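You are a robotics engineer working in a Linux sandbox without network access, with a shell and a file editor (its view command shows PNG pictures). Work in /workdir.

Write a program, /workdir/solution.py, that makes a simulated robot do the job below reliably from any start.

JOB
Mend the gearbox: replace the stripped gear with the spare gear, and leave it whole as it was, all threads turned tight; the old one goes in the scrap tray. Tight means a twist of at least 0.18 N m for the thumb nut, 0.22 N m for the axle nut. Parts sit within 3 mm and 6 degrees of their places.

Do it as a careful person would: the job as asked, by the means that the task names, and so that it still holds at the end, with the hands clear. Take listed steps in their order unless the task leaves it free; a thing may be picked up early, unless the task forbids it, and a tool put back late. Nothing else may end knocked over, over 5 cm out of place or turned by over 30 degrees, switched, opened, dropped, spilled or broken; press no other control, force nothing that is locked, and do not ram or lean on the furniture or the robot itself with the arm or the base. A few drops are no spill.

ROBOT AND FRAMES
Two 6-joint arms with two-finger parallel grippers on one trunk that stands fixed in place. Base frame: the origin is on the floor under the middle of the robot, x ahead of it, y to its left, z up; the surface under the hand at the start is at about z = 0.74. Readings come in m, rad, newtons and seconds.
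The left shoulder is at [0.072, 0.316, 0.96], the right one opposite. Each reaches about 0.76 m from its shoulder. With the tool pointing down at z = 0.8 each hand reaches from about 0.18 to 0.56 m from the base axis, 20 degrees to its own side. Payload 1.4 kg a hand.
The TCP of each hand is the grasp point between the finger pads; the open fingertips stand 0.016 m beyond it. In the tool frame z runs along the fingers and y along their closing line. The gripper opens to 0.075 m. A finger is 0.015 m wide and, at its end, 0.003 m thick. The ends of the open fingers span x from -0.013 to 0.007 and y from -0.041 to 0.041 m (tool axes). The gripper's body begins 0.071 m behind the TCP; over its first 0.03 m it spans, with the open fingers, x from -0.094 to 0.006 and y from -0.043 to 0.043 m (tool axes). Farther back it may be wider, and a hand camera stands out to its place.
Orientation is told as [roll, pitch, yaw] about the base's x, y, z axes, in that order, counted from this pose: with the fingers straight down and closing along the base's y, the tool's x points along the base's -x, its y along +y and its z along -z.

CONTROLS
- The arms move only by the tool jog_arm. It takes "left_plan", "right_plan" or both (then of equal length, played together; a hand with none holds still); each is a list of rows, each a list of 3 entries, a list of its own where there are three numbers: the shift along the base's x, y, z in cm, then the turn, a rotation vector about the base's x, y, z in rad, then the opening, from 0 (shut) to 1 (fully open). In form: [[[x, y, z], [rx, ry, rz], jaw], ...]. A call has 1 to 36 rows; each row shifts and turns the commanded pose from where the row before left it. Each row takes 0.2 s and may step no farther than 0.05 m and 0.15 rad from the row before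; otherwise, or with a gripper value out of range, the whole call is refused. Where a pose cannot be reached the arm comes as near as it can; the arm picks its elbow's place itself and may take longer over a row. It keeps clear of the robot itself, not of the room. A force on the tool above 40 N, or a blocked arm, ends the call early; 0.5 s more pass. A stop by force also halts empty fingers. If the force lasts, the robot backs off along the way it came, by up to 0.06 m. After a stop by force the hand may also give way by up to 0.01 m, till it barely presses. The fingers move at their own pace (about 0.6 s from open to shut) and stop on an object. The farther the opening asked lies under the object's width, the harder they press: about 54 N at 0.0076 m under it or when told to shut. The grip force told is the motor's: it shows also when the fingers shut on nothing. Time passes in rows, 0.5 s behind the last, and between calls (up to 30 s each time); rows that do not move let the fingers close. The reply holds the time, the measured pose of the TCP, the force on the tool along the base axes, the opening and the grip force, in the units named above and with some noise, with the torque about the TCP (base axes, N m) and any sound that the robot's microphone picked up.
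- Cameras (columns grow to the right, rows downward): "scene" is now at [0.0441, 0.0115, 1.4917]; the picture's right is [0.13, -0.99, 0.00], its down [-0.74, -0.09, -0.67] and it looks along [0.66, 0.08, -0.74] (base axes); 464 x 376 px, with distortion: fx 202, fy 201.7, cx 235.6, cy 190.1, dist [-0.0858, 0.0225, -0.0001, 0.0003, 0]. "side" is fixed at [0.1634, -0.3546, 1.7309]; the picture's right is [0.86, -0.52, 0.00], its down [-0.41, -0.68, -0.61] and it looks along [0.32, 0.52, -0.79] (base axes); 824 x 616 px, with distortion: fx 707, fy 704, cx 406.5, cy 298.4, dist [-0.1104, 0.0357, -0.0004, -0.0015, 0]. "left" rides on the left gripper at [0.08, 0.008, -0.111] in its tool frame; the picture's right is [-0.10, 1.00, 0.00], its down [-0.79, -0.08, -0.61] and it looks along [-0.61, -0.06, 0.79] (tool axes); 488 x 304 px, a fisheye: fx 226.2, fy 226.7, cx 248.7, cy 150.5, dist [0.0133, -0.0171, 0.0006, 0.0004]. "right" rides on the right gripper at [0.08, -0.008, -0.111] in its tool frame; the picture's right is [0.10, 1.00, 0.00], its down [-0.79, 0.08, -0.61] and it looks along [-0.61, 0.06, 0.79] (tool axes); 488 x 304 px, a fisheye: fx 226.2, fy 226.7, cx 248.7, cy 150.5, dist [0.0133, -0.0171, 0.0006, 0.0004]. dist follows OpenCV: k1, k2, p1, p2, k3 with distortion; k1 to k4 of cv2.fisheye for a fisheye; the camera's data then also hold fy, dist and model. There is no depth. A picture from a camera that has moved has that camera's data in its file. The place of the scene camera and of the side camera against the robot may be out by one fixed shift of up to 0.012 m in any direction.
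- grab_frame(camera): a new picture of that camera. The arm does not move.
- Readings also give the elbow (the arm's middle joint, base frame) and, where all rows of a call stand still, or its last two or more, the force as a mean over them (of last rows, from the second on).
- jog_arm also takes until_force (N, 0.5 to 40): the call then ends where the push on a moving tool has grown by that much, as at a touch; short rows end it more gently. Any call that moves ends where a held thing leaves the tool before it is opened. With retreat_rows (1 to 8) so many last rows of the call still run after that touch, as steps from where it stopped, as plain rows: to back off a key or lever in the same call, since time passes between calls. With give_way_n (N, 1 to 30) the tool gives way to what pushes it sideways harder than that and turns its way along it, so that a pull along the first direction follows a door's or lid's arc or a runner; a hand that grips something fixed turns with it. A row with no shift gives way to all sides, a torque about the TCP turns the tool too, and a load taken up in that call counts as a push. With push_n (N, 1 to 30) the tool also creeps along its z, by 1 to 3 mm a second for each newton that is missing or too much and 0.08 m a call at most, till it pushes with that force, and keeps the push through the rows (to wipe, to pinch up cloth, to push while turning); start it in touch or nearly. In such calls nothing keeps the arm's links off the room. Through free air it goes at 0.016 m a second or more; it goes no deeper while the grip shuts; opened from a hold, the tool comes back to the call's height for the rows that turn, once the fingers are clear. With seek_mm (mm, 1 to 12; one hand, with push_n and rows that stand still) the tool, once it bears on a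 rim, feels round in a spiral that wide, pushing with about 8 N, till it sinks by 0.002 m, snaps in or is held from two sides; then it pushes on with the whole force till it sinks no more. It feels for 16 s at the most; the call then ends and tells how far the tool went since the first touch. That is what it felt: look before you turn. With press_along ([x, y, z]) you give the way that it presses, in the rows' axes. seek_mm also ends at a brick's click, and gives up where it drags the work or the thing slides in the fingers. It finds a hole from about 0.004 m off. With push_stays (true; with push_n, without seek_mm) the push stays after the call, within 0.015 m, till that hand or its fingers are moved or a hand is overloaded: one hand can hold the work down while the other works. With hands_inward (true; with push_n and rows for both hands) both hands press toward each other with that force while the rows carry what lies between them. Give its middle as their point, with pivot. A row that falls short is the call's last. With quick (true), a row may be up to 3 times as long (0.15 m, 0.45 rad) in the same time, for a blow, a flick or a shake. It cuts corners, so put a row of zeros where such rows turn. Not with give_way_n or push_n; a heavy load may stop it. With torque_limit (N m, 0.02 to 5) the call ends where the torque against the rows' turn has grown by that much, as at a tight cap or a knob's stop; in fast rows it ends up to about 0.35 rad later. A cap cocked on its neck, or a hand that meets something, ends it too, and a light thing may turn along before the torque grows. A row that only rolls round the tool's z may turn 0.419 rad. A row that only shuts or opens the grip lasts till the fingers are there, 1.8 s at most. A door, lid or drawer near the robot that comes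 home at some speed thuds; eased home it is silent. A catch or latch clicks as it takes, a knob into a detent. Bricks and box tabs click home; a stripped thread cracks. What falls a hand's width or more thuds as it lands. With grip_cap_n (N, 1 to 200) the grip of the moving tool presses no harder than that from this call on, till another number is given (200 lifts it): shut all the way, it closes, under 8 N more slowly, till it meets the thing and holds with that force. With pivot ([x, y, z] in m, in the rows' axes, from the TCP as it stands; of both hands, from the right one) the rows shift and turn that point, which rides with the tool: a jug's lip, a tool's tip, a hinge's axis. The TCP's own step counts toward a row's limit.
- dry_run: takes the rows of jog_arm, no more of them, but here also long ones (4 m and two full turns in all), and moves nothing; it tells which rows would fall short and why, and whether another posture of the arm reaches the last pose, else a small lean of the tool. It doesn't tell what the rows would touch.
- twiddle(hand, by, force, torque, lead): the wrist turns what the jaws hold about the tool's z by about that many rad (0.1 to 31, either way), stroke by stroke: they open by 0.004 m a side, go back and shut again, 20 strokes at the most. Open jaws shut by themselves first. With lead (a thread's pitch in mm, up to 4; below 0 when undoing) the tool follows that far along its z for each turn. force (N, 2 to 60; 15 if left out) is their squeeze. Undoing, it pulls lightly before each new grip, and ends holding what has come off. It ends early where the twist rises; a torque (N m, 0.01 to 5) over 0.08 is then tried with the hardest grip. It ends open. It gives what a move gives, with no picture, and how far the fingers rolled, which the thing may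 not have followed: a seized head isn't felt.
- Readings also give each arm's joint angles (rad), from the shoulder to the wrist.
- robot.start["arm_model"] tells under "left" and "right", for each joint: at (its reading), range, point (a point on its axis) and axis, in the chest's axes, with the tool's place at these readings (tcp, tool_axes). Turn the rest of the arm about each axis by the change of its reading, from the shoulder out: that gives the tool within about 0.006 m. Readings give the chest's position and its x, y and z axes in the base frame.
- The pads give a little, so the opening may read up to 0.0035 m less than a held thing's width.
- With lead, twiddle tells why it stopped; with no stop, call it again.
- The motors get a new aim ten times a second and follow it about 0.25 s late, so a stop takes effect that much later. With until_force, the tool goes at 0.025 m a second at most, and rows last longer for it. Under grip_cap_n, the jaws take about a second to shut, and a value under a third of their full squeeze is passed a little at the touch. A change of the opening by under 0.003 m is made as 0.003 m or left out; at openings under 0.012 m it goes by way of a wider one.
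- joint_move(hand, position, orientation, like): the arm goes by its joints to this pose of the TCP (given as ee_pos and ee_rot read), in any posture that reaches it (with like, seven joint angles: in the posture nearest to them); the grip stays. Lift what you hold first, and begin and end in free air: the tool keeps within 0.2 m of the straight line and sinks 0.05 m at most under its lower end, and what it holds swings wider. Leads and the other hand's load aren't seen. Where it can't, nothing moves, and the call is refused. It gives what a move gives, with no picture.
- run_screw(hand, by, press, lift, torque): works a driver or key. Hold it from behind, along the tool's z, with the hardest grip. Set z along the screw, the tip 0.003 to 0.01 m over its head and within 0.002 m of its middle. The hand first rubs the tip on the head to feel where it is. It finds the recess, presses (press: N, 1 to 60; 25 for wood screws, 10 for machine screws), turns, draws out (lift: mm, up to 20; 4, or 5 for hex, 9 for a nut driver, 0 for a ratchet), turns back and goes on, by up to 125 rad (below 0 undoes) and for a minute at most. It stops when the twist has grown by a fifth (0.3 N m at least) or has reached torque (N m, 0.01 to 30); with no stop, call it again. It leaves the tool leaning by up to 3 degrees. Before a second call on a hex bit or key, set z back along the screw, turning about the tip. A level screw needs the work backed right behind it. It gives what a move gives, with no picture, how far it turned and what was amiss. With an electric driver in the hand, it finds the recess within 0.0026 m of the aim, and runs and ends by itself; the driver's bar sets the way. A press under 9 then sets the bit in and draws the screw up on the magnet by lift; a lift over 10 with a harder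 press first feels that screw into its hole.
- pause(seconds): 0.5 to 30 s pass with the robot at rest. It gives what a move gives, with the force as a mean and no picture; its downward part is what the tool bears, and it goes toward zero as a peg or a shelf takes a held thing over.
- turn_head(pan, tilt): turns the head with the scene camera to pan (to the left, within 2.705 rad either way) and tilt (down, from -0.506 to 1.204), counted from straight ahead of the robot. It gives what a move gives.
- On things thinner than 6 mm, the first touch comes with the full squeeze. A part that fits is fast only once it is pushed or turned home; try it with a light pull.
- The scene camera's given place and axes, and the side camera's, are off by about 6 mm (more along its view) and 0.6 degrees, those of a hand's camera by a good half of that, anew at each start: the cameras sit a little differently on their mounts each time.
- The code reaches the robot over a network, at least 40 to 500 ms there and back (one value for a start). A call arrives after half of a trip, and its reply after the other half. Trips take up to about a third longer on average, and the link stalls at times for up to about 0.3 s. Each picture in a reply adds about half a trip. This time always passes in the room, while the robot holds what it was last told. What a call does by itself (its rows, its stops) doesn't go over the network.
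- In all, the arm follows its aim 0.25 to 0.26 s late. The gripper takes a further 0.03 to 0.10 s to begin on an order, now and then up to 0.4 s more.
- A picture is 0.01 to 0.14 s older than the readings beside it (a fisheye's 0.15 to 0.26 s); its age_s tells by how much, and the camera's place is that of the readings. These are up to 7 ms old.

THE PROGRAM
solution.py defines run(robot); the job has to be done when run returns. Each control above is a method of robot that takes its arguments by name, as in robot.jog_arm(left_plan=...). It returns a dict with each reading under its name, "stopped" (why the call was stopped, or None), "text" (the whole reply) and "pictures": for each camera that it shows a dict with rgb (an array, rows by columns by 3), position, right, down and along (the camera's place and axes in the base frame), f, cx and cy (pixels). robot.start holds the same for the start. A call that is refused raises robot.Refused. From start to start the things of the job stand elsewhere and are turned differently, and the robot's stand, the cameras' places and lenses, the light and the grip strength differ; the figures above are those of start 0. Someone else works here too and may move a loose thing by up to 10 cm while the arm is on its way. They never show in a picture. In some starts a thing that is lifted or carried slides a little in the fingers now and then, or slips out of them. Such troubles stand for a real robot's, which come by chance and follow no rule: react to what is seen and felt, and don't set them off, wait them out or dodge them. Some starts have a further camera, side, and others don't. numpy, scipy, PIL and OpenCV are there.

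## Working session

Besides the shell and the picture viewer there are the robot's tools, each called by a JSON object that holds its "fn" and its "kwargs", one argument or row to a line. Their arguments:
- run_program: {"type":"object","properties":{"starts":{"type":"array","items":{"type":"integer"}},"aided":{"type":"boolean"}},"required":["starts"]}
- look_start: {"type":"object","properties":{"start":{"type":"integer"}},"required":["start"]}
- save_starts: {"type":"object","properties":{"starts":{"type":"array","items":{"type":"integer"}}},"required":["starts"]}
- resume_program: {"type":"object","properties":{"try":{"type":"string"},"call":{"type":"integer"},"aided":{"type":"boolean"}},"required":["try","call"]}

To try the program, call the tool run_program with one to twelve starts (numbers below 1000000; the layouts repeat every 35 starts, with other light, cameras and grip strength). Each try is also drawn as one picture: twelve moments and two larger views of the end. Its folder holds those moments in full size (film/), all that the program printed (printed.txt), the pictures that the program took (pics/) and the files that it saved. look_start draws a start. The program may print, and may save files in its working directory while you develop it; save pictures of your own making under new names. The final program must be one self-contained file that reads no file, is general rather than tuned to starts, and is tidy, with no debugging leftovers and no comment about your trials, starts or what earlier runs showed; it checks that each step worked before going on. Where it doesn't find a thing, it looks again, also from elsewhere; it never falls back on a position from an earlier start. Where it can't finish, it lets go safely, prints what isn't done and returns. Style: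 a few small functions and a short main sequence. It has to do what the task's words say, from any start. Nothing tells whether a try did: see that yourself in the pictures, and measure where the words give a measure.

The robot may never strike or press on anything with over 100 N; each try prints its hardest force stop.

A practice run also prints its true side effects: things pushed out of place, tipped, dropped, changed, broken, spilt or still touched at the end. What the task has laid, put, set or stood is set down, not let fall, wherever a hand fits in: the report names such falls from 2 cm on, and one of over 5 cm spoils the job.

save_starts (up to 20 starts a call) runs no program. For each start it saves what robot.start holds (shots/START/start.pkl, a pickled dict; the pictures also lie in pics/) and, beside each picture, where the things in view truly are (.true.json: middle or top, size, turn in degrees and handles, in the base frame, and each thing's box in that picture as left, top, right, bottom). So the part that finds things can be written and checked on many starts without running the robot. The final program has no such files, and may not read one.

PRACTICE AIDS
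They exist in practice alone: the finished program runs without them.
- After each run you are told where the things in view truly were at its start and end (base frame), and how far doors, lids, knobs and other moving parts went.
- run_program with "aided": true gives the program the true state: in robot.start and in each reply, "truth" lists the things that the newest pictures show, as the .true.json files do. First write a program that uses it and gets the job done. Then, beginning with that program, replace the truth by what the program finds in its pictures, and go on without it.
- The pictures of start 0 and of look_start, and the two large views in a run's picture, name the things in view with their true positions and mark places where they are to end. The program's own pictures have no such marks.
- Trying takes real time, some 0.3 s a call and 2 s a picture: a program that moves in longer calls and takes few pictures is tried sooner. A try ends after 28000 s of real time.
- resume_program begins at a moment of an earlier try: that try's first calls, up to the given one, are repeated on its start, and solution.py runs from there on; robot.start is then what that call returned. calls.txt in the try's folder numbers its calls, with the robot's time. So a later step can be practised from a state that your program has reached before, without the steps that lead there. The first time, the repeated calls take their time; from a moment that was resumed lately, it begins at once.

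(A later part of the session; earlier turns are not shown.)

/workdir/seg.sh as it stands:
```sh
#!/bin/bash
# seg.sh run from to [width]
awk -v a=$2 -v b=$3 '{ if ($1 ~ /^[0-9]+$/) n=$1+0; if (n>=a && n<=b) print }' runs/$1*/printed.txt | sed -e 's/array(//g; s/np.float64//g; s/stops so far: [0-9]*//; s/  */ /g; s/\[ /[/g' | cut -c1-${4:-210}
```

```bash
cd /workdir; ./seg.sh 028_start44 205 340 190 | grep -v nudge | head -90
```

```text
206 t514 fit l err [-1.3 -3.4 1.6 15.4 39.3 -30.4] box 0.63 spacer 44/0.72 hand [0.4 0.1 16.9] [-21.3 -7. ] at [420. 237.8 765.6] [([421., 241., 768.]), -124.0, 0)]
 hold spacer 44/0.71 [0.7 0.2 16.7] [-37.8 -13.4] at [419.7 237.7 765.8] -33 [([421., 241., 768.]), -124.0, 0)]
>> set_down
207 t518 move l at [417.3 239.2 741.5] miss [-2.3 -0.7 5.5] F [1.6 1.1 11.2] w 28.5 
209 t522 grip 50 w 49.5 at [417.4 239.2 742.4] 
210 t524 move l tcp [-88.9 91.9 45.7] yaw 48 miss [-0.3 -0.2 -1.4] F [-0.2 0.2 -2.3] w 49.5 
checkpoint put_aside spacer 210
 real time 03:33:29 ('spacer', [417.3, 239.2, 740. ]), [([419., 243., 744.]), -125.0, 0)])
>> put_aside wheel
211 t527 move l tcp [-88.8 92.4 104.4] yaw 48 miss [0.1 0.5 -0.6] F [-0.1 -0.2 -1.6] w 55.5 
212 t534 move l tcp [0.5 -0.4 168.3] yaw -90 miss [0.5 -0.4 -0.2] F [-2.3 1.7 0.1] w 55.5 
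213 t536 move l tcp [-0.4 0.2 162.3] yaw -90 miss [-0.4 0.2 0.3] F [3.3 -1.3 0.2] w 55.5 
215 t538 fit l err [1.8 -2.4 -0.2 22.5 14.9 -27.9] box 0.74 
216 t542 move l tcp [-0.1 -0.3 136. ] yaw -90 miss [-0.1 -0.3 -1. ] F [1.3 0.2 0.7] w 55.5 
217 t543 grip 0 w 37.2 tcp [-0.3 -0.1 135.5] yaw -90 
>> lift_off
218 t547 move l off [-1.4 1.6 59. -5.6 -22.4 1.4] miss [-2. 1.8 -3.4] F [3.2 -1.5 -1.3] w 37.2 
>> park
219 t549 move l off [-3.6 1.2 73.9 -22.9 -41.7 -7.8] miss [-2.9 0.3 -2.5] F [5.8 -2.3 -0.4] w 37.2 
220 t556 move l at [320.4 281.5 762.8] miss [0.6 1.3 -0.2] F [0.6 -0.9 -0.2] w 37.2 
222 t557 fit l err [0.4 -4. 0.8 15.6 8.9 -30. ] box None wheel 481/0.81 hand [0.3 0. 43.1] [0.5 -1.8] at [318.7 279.3 760.3] [([320., 283., 779.]), -3.0, 0)]
 hold wheel 481/0.81 [0.3 0. 43.1] [0.6 -1.7] at [318.7 279.3 760.3] 87 [([320., 283., 779.]), -3.0, 0)]
>> set_down
223 t561 move l at [318.6 278.8 739.1] miss [-1.2 -1.1 3.1] F [-0.2 0.2 4.9] w 37.2 
225 t564 grip 56 w 56.2 at [318.5 279.2 739.6] 
226 t567 move l tcp [-186.3 131.9 71.1] yaw -6 miss [1. 0. 0.4] F [-0.7 0.1 -2.2] w 56.2 
checkpoint put_aside wheel 226
 real time 03:33:53 ('wheel', [318.6, 278.8, 740. ]), [([320., 284., 758.]), -5.0, 0)])
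>> put_aside near thumb nut
>> stroke_span near thumb nut
<< stroke_span ((0.962403997311345), (1.4860027729096439)) 
227 t569 move l tcp [-184.9 132.3 105.9] yaw -6 miss [1.4 0.4 0.9] F [-0.1 0.4 -1.6] w 41.2 
228 t574 move l tcp [6. -114.6 129. ] yaw 50 miss [5.7 -1.6 4. ] F [2.7 -0.8 0.2] w 41.2 
229 t576 move l tcp [7.8 -114.3 120.3] yaw 51 miss [7.5 -1.3 1.3] F [-1.3 0.7 1.1] w 41.2 
231 t578 fit l err [-3.7 -1.9 -3.4 19.1 18.9 -32.3] box 0.75 
232 t581 move l tcp [2.6 -113.7 94.7] yaw 55 miss [2.3 -0.7 0.7] F [-3.4 1.7 -0.4] w 41.2 
234 t585 move l tcp [8.1 -112.2 97.9] yaw 55 miss [7.8 0.8 3.9] F [1.7 0.7 -0.5] w 41.2 , the hardest at 40 N
235 stroke yaw 84 rise -1.8 h 0.1 nut [7.4 -2. 21.8] F [2.4 -0.5 3.9] Mz -0.07 w 25.1 , the hardest at 40 N [(822.0, -62.0)]
238 t592 fit l err [-3.6 0.5 -2.8 17.8 12.9 -32.7] box 0.77 
241 stroke yaw 84 rise 0.0 h 0.2 nut [2. -1.2 19.6] F [2.2 -0.2 1.1] Mz -0.08 w 25.3 , the hardest at 40 N [(822.0, -36.0)]
244 t604 fit l err [-3.1 -2.4 -1.9 17.4 18.1 -37.6] box 0.77 
245 t607 move l tcp [1.1 -114.2 96. ] yaw 55 miss [0.8 -1.2 1.8] F [-2.8 2. 0.4] w 41.3 , the hardest at 40 N
246 stroke yaw 84 rise 1.3 h 0.3 nut [-1.9 -2. 23. ] F [4.8 -1.4 1.8] Mz -0.07 w 25.3 , the hardest at 40 N [(822.0, -6.0)]
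249 t614 fit l err [-0.8 -2.5 -1.3 16.8 12.3 -39. ] box 0.78 
251 stroke yaw 84 rise 0.8 h 0.3 nut [-2.6 0.1 21.2] F [3.5 -1.4 1.6] Mz -0.08 w 25.3 , the hardest at 40 N [(822.0, 23.0)]
254 t625 fit l err [-0.7 0.4 -1.8 16.3 11.7 -34.1] box 0.77 
255 stroke yaw 84 rise 1.3 h 0.4 nut [-0.2 1.3 19.8] F [4.5 -1.9 2. ] Mz -0.05 w 25.3 , the hardest at 40 N [(822.0, 53.0)]
258 t633 fit l err [-0.9 -2.1 -2. 16.5 12.4 -39.9] box 0.79 
259 stroke yaw 84 rise 2.3 h 0.5 nut [-3.4 0.2 21.3] F [4.4 -2.3 1.3] Mz -0.04 w 25.3 , the hardest at 40 N [(822.0, 83.0)]
262 t641 fit l err [-1.3 -2.3 -1.9 15.8 13.6 -40.1] box 0.77 
264 stroke yaw 84 rise 0.7 h 0.6 nut [-1.4 -0.5 18.1] F [4.9 -2.1 0.5] Mz -0.07 w 25.3 , the hardest at 40 N [(822.0, 113.0)]
267 t652 fit l err [-1.3 0.5 -1.8 15.6 11.4 -35.3] box 0.78 
268 stroke yaw 84 rise 1.3 h 0.7 nut [-0.8 0.9 21. ] F [3.3 -0.7 1.7] Mz -0.05 w 25.3 , the hardest at 40 N [(822.0, 143.0)]
271 t660 fit l err [-1.8 -2.1 -2.3 15.9 11.3 -40.7] box 0.8 
273 t664 move l tcp [1.7 -114.1 96.5] yaw 55 miss [1.4 -1.1 1.9] F [-2.3 1.5 -0.4] w 41.3 , the hardest at 40 N
274 stroke yaw 84 rise 0.5 h 0.8 nut [-2.6 -0.5 22.3] F [3.1 -1. 0.8] Mz -0.08 w 25.3 , the hardest at 40 N [(822.0, 173.0)]
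277 t672 fit l err [-3.1 -2.7 -2.4 16.3 8. -40.8] box 0.77 
279 t676 move l tcp [0.5 -113.2 91.3] yaw 55 miss [0.3 -0.2 -3.4] F [-0.9 0.9 0.1] w 41.3 , the hardest at 40 N
Trouble: the left arm was stopped: stopped in row 3 (left hand): the force on the tool passed its limit at 40 N (the readings are from after the stop); the commanded pose is now the measured
>> free_hands
>> put_aside near thumb nut
282 t681 move l tcp [4. -115.1 128. ] yaw 51 miss [3.5 -1.9 2. ] F [0.9 -0.2 -0.7] w 75.0 , the hardest at 40 N
283 t685 move l tcp [-40.8 -40.2 196.8] yaw -0 miss [-0.8 -0.2 -3.2] F [5. -3.3 1.5] w 75.0 , the hardest at 40 N
>> height_on_pin near thumb nut
285 t686 fit l err [-0. -1. -1.4 23.4 13.5 -33.5] box 0.71 
<< height_on_pin 0.0006738646011501537 
>> stroke_span near thumb nut
<< stroke_span ((0.9624039984001961), (1.486002773998495)) 
286 t692 move l tcp [8.6 -118.3 127.8] yaw 55 miss [8.2 -5.4 1.9] F [-2.5 2.5 0.2] w 41.0 , the hardest at 40 N
287 t694 move l tcp [7.7 -116.9 122.1] yaw 50 miss [7.3 -4. 2.4] F [-2. 0.4 0.7] w 41.0 , the hardest at 40 N
289 t695 fit l err [-4.5 -1.8 -3.5 18.8 15.4 -35. ] box 0.75 
290 t700 move l tcp [-0.6 -113.3 94. ] yaw 55 miss [-1. -0.4 -0.6] F [-2.3 1.5 0.3] w 41.0 , the hardest at 40 N
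291 stroke yaw 85 rise 0.6 h 0.8 nut [0.9 -3. 19.9] F [4.8 -2. 1.4] Mz -0.02 w 25.2 , the hardest at 40 N [(822.0, -156.0)]
294 t707 fit l err [-2.8 -0.3 -2.3 14.9 8.7 -32.6] box 0.77 
295 t710 move l tcp [3. -113.1 96.2] yaw 56 miss [2.6 -0.2 1.5] F [-3.6 2.6 0.1] w 41.2 , the hardest at 40 N
297 stroke yaw 85 rise 0.1 h 0.8 nut [-1.7 -1.1 17.3] F [4.3 -1.6 0.7] Mz -0.06 w 25.5 , the hardest at 40 N [(822.0, -126.0)]
300 t719 fit l err [-1.3 0.9 -0.7 17.4 6.8 -32.7] box 0.8 
302 t724 move l tcp [6.8 -116.8 99.4] yaw 56 miss [6.4 -3.9 4.5] F [-1.3 1. 0.4] w 41.5 , the hardest at 40 N
303 stroke yaw 51 rise -3.5 h 0.9 nut [0.8 1.3 20.9] F [2.2 -0.9 -1.3] Mz 0.08 w 28.3 , the hardest at 50 N | stopped in row 1 (left hand): t [(822.0, -132.0)]
306 t729 fit l err [-4.1 -3.1 -3.6 14.9 18.1 -41.1] box 0.79 
307 t732 move l tcp [2.9 -116. 98.8] yaw 58 miss [2.5 -3.1 3.9] F [-1.1 1.2 -1. ] w 41.2 , the hardest at 50 N
308 t734 move l tcp [4.7 -116. 99.3] yaw 55 miss [4.3 -3.1 4.4] F [0. -0.6 1. ] w 41.2 , the hardest at 50 N
309 stroke yaw 84 rise -3.5 h 1.0 nut [-0.5 -3.1 20.8] F [4.5 -2.6 0.4] Mz -0.05 w 25.3 , the hardest at 50 N [(822.0, -96.0)]
312 t742 fit l err [-2.6 -1.2 -2.3 13.1 9.8 -37.6] box 0.77 
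313 t745 move l tcp [4.7 -115.3 99. ] yaw 55 miss [4.3 -2.4 4. ] F [-1.7 0.6 -0.1] w 41.3 , the hardest at 50 N
314 t747 move l tcp [1.9 -113.3 91.4] yaw 56 miss [1.5 -0.4 -3.6] F [-3. 1.7 0.1] w 41.3 , the hardest at 50 N
315 stroke yaw 84 rise 1.0 h 1.1 nut [1. -1. 17.3] F [2.8 -1.1 0.8] Mz -0.05 w 25.1 , the hardest at 50 N [(823.0, -66.0)]
318 t755 fit l err [-1.5 -2.3 -1.7 17.4 12.3 -40.6] box 0.77 
319 stroke yaw 84 rise 1.7 h 1.2 nut [-0.5 -0.6 21.7] F [2.1 -0.4 1.6] Mz -0.06 w 25.1 , the hardest at 50 N [(823.0, -37.0)]
322 t763 fit l err [-1.4 -2.5 -2.3 17.5 11.2 -40.9] box 0.77 
```

```bash
cd /workdir; ./seg.sh 028_start39 1085 1130 190 | grep -v nudge | tail -32
```

```text
1086 t2585 fit l err [1.2 3.9 2.7 2.1 -43.6 48.9] box 0.78 
1087 stroke yaw 31 rise 1.5 h 3.9 nut [1.5 -0.3 21.9] F [-4.9 1.3 -0.1] Mz 0.06 w 25.4 [(825.0, 123.0)]
1090 t2595 fit l err [1.1 3.6 2.8 2.5 -42.9 48.4] box 0.77 
1091 stroke yaw 31 rise 1.7 h 3.7 nut [1.9 -0.5 22.7] F [-3.1 1.4 0.3] Mz 0.07 w 25.1 [(825.0, 60.0)]
1094 t2605 fit l err [1.4 3.7 2.7 2.4 -44.1 48.5] box 0.76 
1095 stroke yaw 31 rise 1.6 h 3.5 nut [1.7 -0.3 20.9] F [-3.5 1.5 0.4] Mz 0.05 w 25.4 [(825.0, -2.0)]
1098 t2615 fit l err [1.1 3.7 3. 2.8 -43.6 48.4] box 0.76 
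1099 stroke yaw 31 rise 2.7 h 3.3 nut [2.3 0.4 22.4] F [-1. 0.7 2.2] Mz 0.01 w 25.4 [(824.0, -65.0)]
1102 t2625 fit l err [1.2 3.8 2.9 1.7 -44. 48. ] box 0.75 
1103 stroke yaw 31 rise 1.8 h 3.2 nut [3. -0.3 21.7] F [0.6 1.4 2. ] Mz 0.05 w 25.7 [(824.0, -129.0)]
1106 t2636 fit l err [1.3 3.6 2.8 2.3 -43.3 51.7] box 0.76 
1108 stroke yaw 31 rise 2.2 h 3.0 nut [-0.1 -0. 22. ] F [-4.6 2. 1.1] Mz 0.02 w 26.0 [(824.0, 167.0)]
1111 t2647 fit l err [1.2 3.8 2.7 1.4 -43.1 48.5] box 0.78 
1112 stroke yaw 31 rise 1.4 h 2.8 nut [2.6 -1. 21.5] F [-1. 1.6 3.8] Mz 0.05 w 25.7 [(824.0, 103.0)]
1115 t2658 fit l err [1.1 3.9 2.8 2.9 -43.2 49.2] box 0.78 
1116 stroke yaw 31 rise 1.7 h 2.6 nut [2.8 -0.4 21.9] F [-2.5 1.9 2. ] Mz 0.04 w 25.7 [(824.0, 38.0)]
1119 t2668 fit l err [1.1 3.7 2.7 2.5 -43.6 48.8] box 0.78 
1120 stroke yaw 31 rise 1.5 h 2.4 nut [0.2 -0.9 22. ] F [-0.5 0.9 1.8] Mz 0.04 w 25.4 [(824.0, -28.0)]
1123 t2679 fit l err [1.2 4.1 2.7 2.7 -43.7 49.6] box 0.77 
1124 stroke yaw 31 rise 1.4 h 2.3 nut [3.3 -1. 20. ] F [-2.1 1.5 -0.3] Mz 0.04 w 25.1 [(823.0, -91.0)]
1127 t2690 fit l err [1.3 4. 2.6 2.4 -43.7 48.9] box 0.77 
1128 stroke yaw 31 rise 1.3 h 2.1 nut [2.2 -0.4 21. ] F [-0.3 2. 2. ] Mz 0.06 w 25.4 [(823.0, -153.0)]
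Trouble: the hand was stopped at the near thumb nut: stopped in row 5 (left hand): the force on the tool passed its limit at 40 N (the readings are from after the stop); the commanded pose i
>> free_hands
>> put_on near thumb nut
```

```bash
cd /workdir && ls && wc -l src/*.py && cat tmp/harness_full.py && cat dev.py
```

```text
__pycache__
attic
build.py
dev.py
list.txt
mont.py
mounts.pkl
old
old2
ov.py
pics
rows.py
runs
seg.sh
shots
solution.py
src
start0
summ.py
tmp
tools_list.py
tools_list2.py
  236 src/arm.py
  185 src/bench.py
  629 src/job.py
   80 src/parts.py
  394 src/vis.py
 1524 total
import sys;sys.path.insert(0,'/workdir')
from dev import *
import job
from job import *
def run(robot):
    b=Bench(Logged(robot));trace(b);steps(b,job)
    try:
        job.mend(b)
        print('RETURNED')
    finally:
        dump(b)
"""development helpers: logging, checkpoints"""
import sys,pickle,os,time
sys.path.insert(0,'/workdir/src')
import numpy as np
np.set_printoptions(precision=1,suppress=True,linewidth=220)
TRUE={'wheel':'drive wheel','near thumb nut':'thumb nut','far thumb nut':'thumb nut','bridge':'bearing bridge','tray':'scrap tray'}
class Logged:
    def __init__(s,robot,n=0): s.r=robot;s.start=robot.start;s.Refused=robot.Refused;s.log=[];s.n=n;s.views=[];s.truth=None;s.last=None
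    def __getattr__(s,name):
        if name.startswith('__'): raise AttributeError(name)
        def f(**k):
            r=getattr(s.r,name)(**k);s.n+=1;s.log.append(pickle.dumps((s.n,name,k,{a:b for a,b in r.items() if a!='pictures'})))
            if r.get('pictures'): s.pic=list(r['pictures'].values())[0]
            if 'time_s' in r and 'left_ee_pos' in r: s.last=r
            if r.get('truth'): s.truth=r['truth']
            return r
        return f
def extra(r):
    return ' | '.join(l for l in r['text'].split('\n') if not l.startswith(('left_','right_','chest','head','time_s','left joints allow','right joints allow')))
def attach(b,robot): b.robot=b.left.robot=b.right.robot=robot
def save(b,tag=''):
    r=b.robot;attach(b,None);pickle.dump((b,r.n),open(f'state_{r.n}.pkl','wb'));attach(b,r);print('checkpoint',tag,r.n)
def load(robot,path):
    b,n=pickle.load(open('/workdir/runs/'+path,'rb'));attach(b,Logged(robot,n))
    import parts
    for k,p in parts.make_parts().items():
        o=b.parts[k].__dict__
        o.update({a:v for a,v in p.__dict__.items() if a not in('T','slack','shown','found')})
    if 'left_ee_pos' in robot.start: b.left.read(robot.start);b.right.read(robot.start)
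    return b
def packed(pic):
    import cv2
    return dict(pic,rgb=cv2.imencode('.jpg',pic['rgb'][...,::-1],[cv2.IMWRITE_JPEG_QUALITY,95,cv2.IMWRITE_JPEG_SAMPLING_FACTOR,cv2.IMWRITE_JPEG_SAMPLING_FACTOR_444])[1])
def record(b,arm,view,tag=''):
    b.robot.views.append(dict(n=b.robot.n,tag=tag,pic=packed(b.robot.pic),T=view.T,tool=arm.tool,side=arm.side,mount=arm.mount,width=arm.width,poses={k:p.T for k,p in b.parts.items()},
        mounted=[p.name for p in b.mounted],held=b.held and b.held.name,found={k:(p.shown,p.found) for k,p in b.parts.items()},truth=b.robot.truth))
def truth(b,name):
    return [(np.array(t.get('centre',t.get('top')))*1e3,t.get('yaw'),t.get('tilt')) for t in (b.robot.truth or []) if t['name']==TRUE.get(name,name)]
def dump(b): pickle.dump((b.robot.log,b.robot.views),open('log.pkl','wb'))
def trace(b):
    """print and record every fit and every move"""
    import bench,arm as A
    def short(b,arm):
        s=''
        if b.held:
            T=arm.tool@b.in_hand;d=A.difference(T,b.seat(b.held))*1e3
            s=' off %s'%d if A.norm(d[:2])<15 else ' at %s'%(T[:3,3]*1e3)
        else: s=' tcp %s yaw %.0f'%((arm.tool[:3,3]-(b.frame.T[:3,3] if b.frame.T is not None else 0))*1e3,np.degrees(A.yaw_of(arm.tool)))
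        return s
    if getattr(bench.Bench,'traced',0): return
    bench.Bench.traced=1
    fit0,move0,nudge0,grip0=bench.Bench.fit,bench.Bench.move,A.Arm.nudge,A.Arm.grip
    head=lambda:'%d t%.0f'%(b.robot.n,b.robot.last['time_s'] if b.robot.last else 0)
    def fit(s,view,arm,part=None,*a,**k):
        fit0(s,view,arm,part,*a,**k)
        if s.robot.views and s.robot.views[-1]['n']==s.robot.n: s.robot.views.pop()
        record(s,arm,view,s.held.name if s.held else part.name if part else '')
        g=s.gearbox_found() if arm is s.left else None
        print(head(),' fit',arm.side[0],'err',arm.error*1e3,'box %s'%(g and round(g,2)),*['%s %d/%.2f'%(p.name,p.shown,p.found) for p in(part,s.held) if p],
              ('hand %s %s'%(s.in_hand[:3,3]*1e3,s.in_hand[:2,2]*1e3)+short(s,arm) if s.held else ''),(part.T[:2,3]*1e3,round(np.degrees(A.yaw_of(part.T)))) if part else '',truth(s,(part or s.held).name) if part or s.held else '')
    def move(s,arm,*p,**k):
        try: move0(s,arm,*p,**k)
        finally: print(head(),' move',arm.side[0],short(s,arm),'miss',(arm.tool[:3,3]-p[-1][:3,3])*1e3,'F',arm.force,'w %.1f'%(arm.width*1e3),extra(s.robot.last)[:150])
    def nudge(arm,sh): nudge0(arm,sh);print(head(),' nudge',sh[:2]*1e3,short(b,arm))
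    def grip(arm,o,**k): grip0(arm,o,**k);print(head(),' grip %.0f w %.1f'%(o*1e3,arm.width*1e3),short(b,arm),extra(b.robot.last)[:150])
    bench.Bench.fit,bench.Bench.move,A.Arm.nudge,A.Arm.grip=fit,move,nudge,grip
def steps(b,job):
    """print and checkpoint around the job's steps"""
    import arm as A
    if getattr(job,'wrapped_steps',0): return
    job.wrapped_steps=1
    def wrap(name,keep=False):
        f=getattr(job,name)
        def g(*a,**k):
            print('>>',name,*[x.name for x in a if hasattr(x,'name')],flush=True)
            r=f(*a,**k)
            if keep:
                save(b,name+' '+' '.join(x.name for x in a if hasattr(x,'name')));print('   real time',time.strftime('%H:%M:%S'),*[(x.name,x.T is not None and x.T[:3,3]*1e3,truth(b,x.name)) for x in a if hasattr(x,'name')])
            elif name in('sight','height_on_pin','tighten','stroke_span'): print('<<',name,r,a[-2].torque if name=='tighten' and 0 else '')
            return r
        setattr(job,name,g)
    for n in('survey','put_aside','scrap','put_on'): wrap(n,True)
    for n in('find_gearbox','square_up','fetch','park','lower_onto','sight','height_on_pin','tighten','free_hands','stroke_span','set_down','lift_off'): wrap(n)
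    s0,c0,h0=job.stroke,A.Arm.calibrate,job.check_hold
    def stroke(arm,part,*a,**k):
        z=arm.tool[2,3];r=s0(arm,part,*a,**k)
        print(b.robot.n,' stroke yaw %.0f rise %.1f h %.1f'%(np.degrees(A.yaw_of(arm.tool)),(arm.tool[2,3]-z)*1e3,(part.T-b.seat(part))[2,3]*1e3),'nut',(A.inv(arm.tool)@part.T)[:3,3]*1e3,'F',arm.force,'Mz %.2f w %.1f'%(arm.torque[2],arm.width*1e3),extra(b.robot.last)[:70],[(float(t[0][2]),t[1]) for t in truth(b,part.name) if A.norm(t[0][:2]/1e3-part.T[:2,3])<.02]);return r
    def calibrate(arm):
        r=c0(arm);print(b.robot.n,' calibrate',arm.side,round(r,2),A.difference(arm.mount,A.MOUNTS[arm.side])*1e3);return r
    def check_hold(bench,arm,*a):
        h0(bench,arm,*a);p=b.held;T=arm.tool@b.in_hand
        print('   hold',p.name,'%d/%.2f'%(p.shown,p.found),b.in_hand[:3,3]*1e3,b.in_hand[:2,2]*1e3,'at',T[:3,3]*1e3,round(np.degrees(A.yaw_of(T))),truth(b,p.name))
    w0,k0=job.comes_away,job.has_its_colour
    def comes_away(arm):
        z=arm.tool[2,3];r=w0(arm);print(b.robot.n,' pull',r,'rise %.1f'%((arm.tool[2,3]-z)*1e3),arm.force);return r
    def has_its_colour(view,part):
        body=part.solids[0];uv=view.project(A.apply(part.T,A.spaced(body.outline*.7,body.z[1],.002)));f=view.is_free(uv)
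        print('   colour',f.sum(),view.likeness[view.pixels(uv[f])][:,body.material].mean().round(2));return k0(view,part)
    job.comes_away,job.has_its_colour=comes_away,has_its_colour
    job.stroke,A.Arm.calibrate,job.check_hold=stroke,calibrate,check_hold
```

```bash
cd /workdir && cat src/arm.py
```

```text
from parts import *


# ---------------------------------------------------------------- the arms

DOWN = np.diag([-1., 1., -1.])
JOINTS = [0, 1, 3, 4, 5, 6]
LAG = np.array([[8, 26, 13, 19, 16, 15], [8, 33, 19, 20, 16.5, 15]]) / 1e3  # by friction, going up and down
STIFFNESS = np.array([80, 80, 80, 10, 10, 10])  # N m for each rad
MOUNTS = {'left': pose([.0805, .0078, -.1105], rotation([-.4966, -.5473, 1.6017])),
          'right': pose([.0806, -.0080, -.1115], rotation([-.5335, -.4835, 1.4155]))}
FINGER = np.array([[7.5, 2.26, 13.3], [7.5, 6.93, -13.2], [7.5, 23.1, -52.2],  # the front face's outer edge
                   [-45.6, 0, -45], [-7.25, 0, 16], [7.5, 0, 13.3]]) / 1e3
OPEN = 0.075


class Failed(Exception):
    """A step that could not be done."""


def hand_pose(p, yaw, lean=0.0):
    """The tool at p, turned by yaw, its fingers leaning away from the camera by lean."""
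    return pose(p, rotation([0, 0, yaw]) @ rotation([0, -lean, 0]) @ DOWN)


def lean_of(T):
    return np.arctan2(-T[2, 0], -T[2, 2])


def on_finger(points, sign, opening):
    return (points + [0, opening / 2, 0]) * [1, sign, 1]


def hand_points(opening):
    """Points on the underside of the fingers, the gripper's body and its camera, in the tool's frame."""
    levels = np.array([[-9, 3, 16], [-26, 7, -13], [-50, 23, -52], [-62, 23, -71]]) / 1e3
    levels = np.vstack([np.linspace(a, b, 5) for a, b in zip(levels, levels[1:])])
    finger = np.array([[x, y, z] for back, outer, z in levels for x in np.linspace(back, .0075, 7) for y in (0, outer)])
    grid = lambda x, y, z: np.stack(np.meshgrid(x, y, z), -1).reshape(-1, 3) / 1e3
    return np.vstack([on_finger(finger, 1, opening), on_finger(finger, -1, opening),
                      grid(np.linspace(-94, 7, 11), np.linspace(-46, 46, 10), [-71]),
                      grid(np.linspace(15, 98, 9), [-22, -11, 0, 11, 22], [-100])])


class Chain:
    """Kinematics of one arm."""

    def __init__(self, start, side):
        m, chest = start['arm_model'][side], np.array(start['chest position'])
        self.zero, self.limits = np.array(m['at'])[JOINTS], np.array(m['range'])[JOINTS]
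        self.points, self.axes = np.array(m['point'])[JOINTS] + chest, unit(np.array(m['axis'])[JOINTS])
        self.tool = pose(m['tcp'] + chest, Rot.from_matrix(np.array(m['tool_axes']).T).as_matrix())

    def forward(self, q, point=np.zeros(3)):
        """The tool's pose, and the Jacobian of a point in the tool."""
        T, points, axes = np.eye(4), [], []
        for on_axis, axis, angle in zip(self.points, self.axes, q - self.zero):
            points.append(apply(T, on_axis))
            axes.append(T[:3, :3] @ axis)
            R = rotation(axis * angle)
            T = T @ pose(on_axis - R @ on_axis, R)
        T, axes = T @ self.tool, np.array(axes)
        return T, np.vstack([np.cross(axes, apply(T, point) - points).T, axes.T])

    def inverse(self, T, q, point=np.zeros(3), margin=0.03):
        """Joint angles near q that put a point in the tool where T has it, with the tool turned as nearly so as can be."""
        weight = np.array([1, 1, 1, .03, .03, .03])
        low, high = self.limits[:, 0] + margin, self.limits[:, 1] - margin
        low[2] = 0.3 + margin
        q = np.clip(q, low, high)
        for _ in range(40):
            here, J = self.forward(q, point)
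            error, J = difference(T @ pose(point), here @ pose(point)) * weight, J * weight[:, None]
            step = np.linalg.solve(J.T @ J + 1e-6 * np.eye(6), J.T @ error)
            J[:, ((q <= low) & (step < 0)) | ((q >= high) & (step > 0))] = 0
            step = np.linalg.solve(J.T @ J + 1e-6 * np.eye(6), J.T @ error)
            if np.abs(step).max() < 1e-5:
                break
            q = np.clip(q + step * min(1, 0.3 / np.abs(step).max()), low, high)
        return q

    def bearing(self, p):
        x, y = p[:2] - self.points[0, :2]
        return np.arctan2(y, x)


class Arm:
    """One arm. Its poses are true ones: the readings, corrected by what its camera last showed."""

    def __init__(self, robot, side):
        self.robot, self.side, self.chain = robot, side, Chain(robot.start, side)
        self.mount, self.error = MOUNTS[side], np.zeros(6)
        self.opening, self.rows, self.point, self.load = OPEN, [], np.zeros(3), 0.0
        self.read(robot.start)
        self.aim = self.reading

    def read(self, reply):
        get = lambda name: np.array(reply[f'{self.side}_{name}'])
        self.stopped = reply['stopped'] or ('out of reach' if 'out of reach' in reply['text'] else None)
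        self.width, self.force, self.torque = float(get('width')), get('wrist_force'), get('torque')
        read = pose(get('ee_pos'), Rot.from_euler('xyz', get('ee_rot')).as_matrix() @ DOWN)
        q = get('joint angles')[JOINTS]
        T, J = self.chain.forward(q)
        JW = J.T * [100, 100, 100, 1, 1, 1]
        self.q = q + np.linalg.solve(JW @ J + np.eye(6), JW @ difference(read, T))
        self.reading = pose(read[:3, 3], self.chain.forward(self.q)[0][:3, :3])

    def heading(self, T):
        return np.kron(np.eye(2), rotation([0, 0, self.chain.bearing(T[:3, 3])]))

    @property
    def tool(self):
        return moved(self.reading, self.heading(self.reading) @ self.error)

    def correct(self, tool):
        self.error = self.heading(tool).T @ difference(tool, self.reading)

    def as_read(self, T):
        return moved(T, -self.heading(T) @ self.error)

    def shortfall(self, T, margin=0.1):
        """By what angle the tool would miss T, with a margin kept in every joint."""
        T, bearing = self.as_read(T), self.chain.bearing(T[:3, 3])
        guess = np.array([-bearing, 0.7, 1.4, 1.0, 1.57, wrapped(yaw_of(T) - bearing)])
        return norm(difference(T, self.chain.forward(self.chain.inverse(T, guess, margin=margin))[0]))

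    def picture(self):
        return View(self.robot.grab_frame(camera=self.side)['pictures'][self.side])

    def view(self):
        """A picture from the hand, with the gripper itself marked as not free."""
        view, tool = self.picture(), self.tool
        view.T = tool @ self.mount
        root = np.array([[7.5, 24, -52], [7.5, 25, -66], [-70, 24, -70], [-70, 0, -70], [7.5, 0, -66]]) / 1e3
        tip = FINGER[[0, 1, 4, 5]] + [0, 0, 0.001]
        patches = [on_finger(patch, sign, self.width) for sign in (-1, 1)
                   for patch in (np.vstack([tip, [-.026, 0, -.013]]), np.vstack([FINGER[1:5], root]))]
        patches.append(np.array([[x, y * (0.045 + 0.3 * self.width), z] for y in np.linspace(-1, 1, 7)
                                 for x, z in ((0.008, -0.058), (0.008, -0.13))]))
        for patch in patches:
            hull = cv2.convexHull(np.round(view.project(apply(tool, patch))).astype(np.int32))
            cv2.fillPoly(view.free, [hull], 0)
            cv2.polylines(view.free, [hull], True, 0, 3)
        return view

    def calibrate(self):
        """Find how the camera sits on the hand, from the outlines of the open fingers; how well they showed."""
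        view, so_far = self.picture(), np.zeros(6)
        spans = [(0, 1, .1, .9, 14), (1, 2, .1, .9, 20), (3, 4, .25, .85, 20), (5, 0, .2, .8, 4)]
        points = np.vstack([FINGER[a] + np.linspace(t0, t1, n)[:, None] * (FINGER[b] - FINGER[a])
                            for a, b, t0, t1, n in spans])
        along = np.vstack([np.tile(unit(FINGER[b] - FINGER[a]) / 500, (n, 1)) for a, b, _, _, n in spans])
        X = np.vstack([on_finger(points, sign, OPEN) for sign in (1, -1)])
        along = np.vstack([along * [sign, 1, sign] for sign in (1, -1)])
        view.T, sides = MOUNTS[self.side], np.tile([[LIGHT], [BLACK]], len(X))
        for reach in (10, 4, 2):
            normal = normals(view, X, along)[0]
            step, sure = settle(-jacobian(view, X, normal, view.T[:3, 3]), find_edges(view, X, normal, sides, reach),
                                2.0, np.repeat([0.0025, 0.005], 3), so_far, reach)
            so_far += step
            view.T = moved(view.T, step)
        self.mount = view.T
        return min(half.mean() for half in np.split(sure, 2))

    def resync(self):
        """Put the command where the arm is."""
        here = self.reading
        angles = Rot.from_matrix(here[:3, :3] @ DOWN).as_euler('xyz')
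        try:
            self.read(self.robot.joint_move(hand=self.side, position=here[:3, 3].tolist(), orientation=angles.tolist()))
            self.aim = here
        except self.robot.Refused:
            self.aim = here if self.stopped else self.aim

    def queue(self, aims):
        """Add rows that run through these commanded poses."""
        for T in aims:
            d = difference(T, self.aim)
            n = int(max(norm(d[:3]) / 0.045, norm(d[3:]) / 0.145)) + 1
            shift, turn = np.round([d[:3] * 100 / n, d[3:] / n], 7).tolist()
            self.rows += [[shift, turn, float(self.opening / OPEN)]] * n
            self.aim = T

    def play(self, aims=(), **options):
        """Run the queued rows, then these commanded poses; True unless the call was stopped."""
        self.queue(aims)
        rows, self.rows = self.rows, []
        for i in range(0, len(rows), 36):
            self.read(self.robot.jog_arm(**{self.side + '_plan': rows[i:i + 36]}, **options))
            if self.stopped:
                return False
        return True

    def leading(self, path):
        """Commands for a path of joint angles, each joint led by as much as friction and load make it lag."""
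        path = np.array([self.q] + list(path))
        ahead = path[np.minimum(np.arange(1, len(path)) + 1, len(path) - 1)] - path[:-1]
        way, aims = np.zeros(6), []
        for q, step in zip(path[1:], ahead):
            way = np.where(np.abs(step) > 1e-5, np.sign(step), way) * (np.ptp(path, axis=0) > 0.002)
            sag = self.load * self.chain.forward(q, self.point)[1][2] / STIFFNESS
            lead = q + way * np.where(way > 0, *LAG) + abs(way) * sag
            aims.append(self.chain.forward(np.clip(lead, *(self.chain.limits.T + [[0.003], [-0.003]])))[0])
        return aims

    def follow(self, path, rest=2, **options):
        aims = self.leading(path)
        return self.play(aims + aims[-1:] * rest, **options)

    def joints(self, poses):
        path = [self.q]
        for T in poses:
            path.append(self.chain.inverse(self.as_read(T), path[-1], self.point))
        return path[1:]

    def eased(self, poses, speed):
        """A pose for each row on the way through these, gently starting and ending."""
        poses = [self.tool] + list(poses)
        steps = [difference(b, a) for a, b in zip(poses, poses[1:])]
        time = np.cumsum([0] + [max(norm(d[:3]) / speed, norm(d[3:]) / 0.13) + 1e-6 for d in steps])
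        s = np.linspace(0, 1, int(1.5 * time[-1]) + 3)[1:]
        index = np.interp(s * s * (3 - 2 * s) * time[-1], time, range(len(time))) * (1 - 1e-9)
        return [moved(poses[int(k)], steps[int(k)] * (k % 1)) for k in index]

    def go(self, *poses, speed=0.03, **options):
        return self.follow(self.joints(self.eased(poses, speed)), **options)

    def nudge(self, shift):
        """A small level shift of the working point by the wrist alone, whose joints move finest."""
        step = np.zeros(6)
        step[3:5] = np.linalg.solve(self.chain.forward(self.q, self.point)[1][:2, 3:5], shift[:2])
        self.follow([self.q + step * s for s in (0.5, 1)])

    def grip(self, opening, **options):
        self.opening = opening
        self.play([self.aim] * 2, **options)
```

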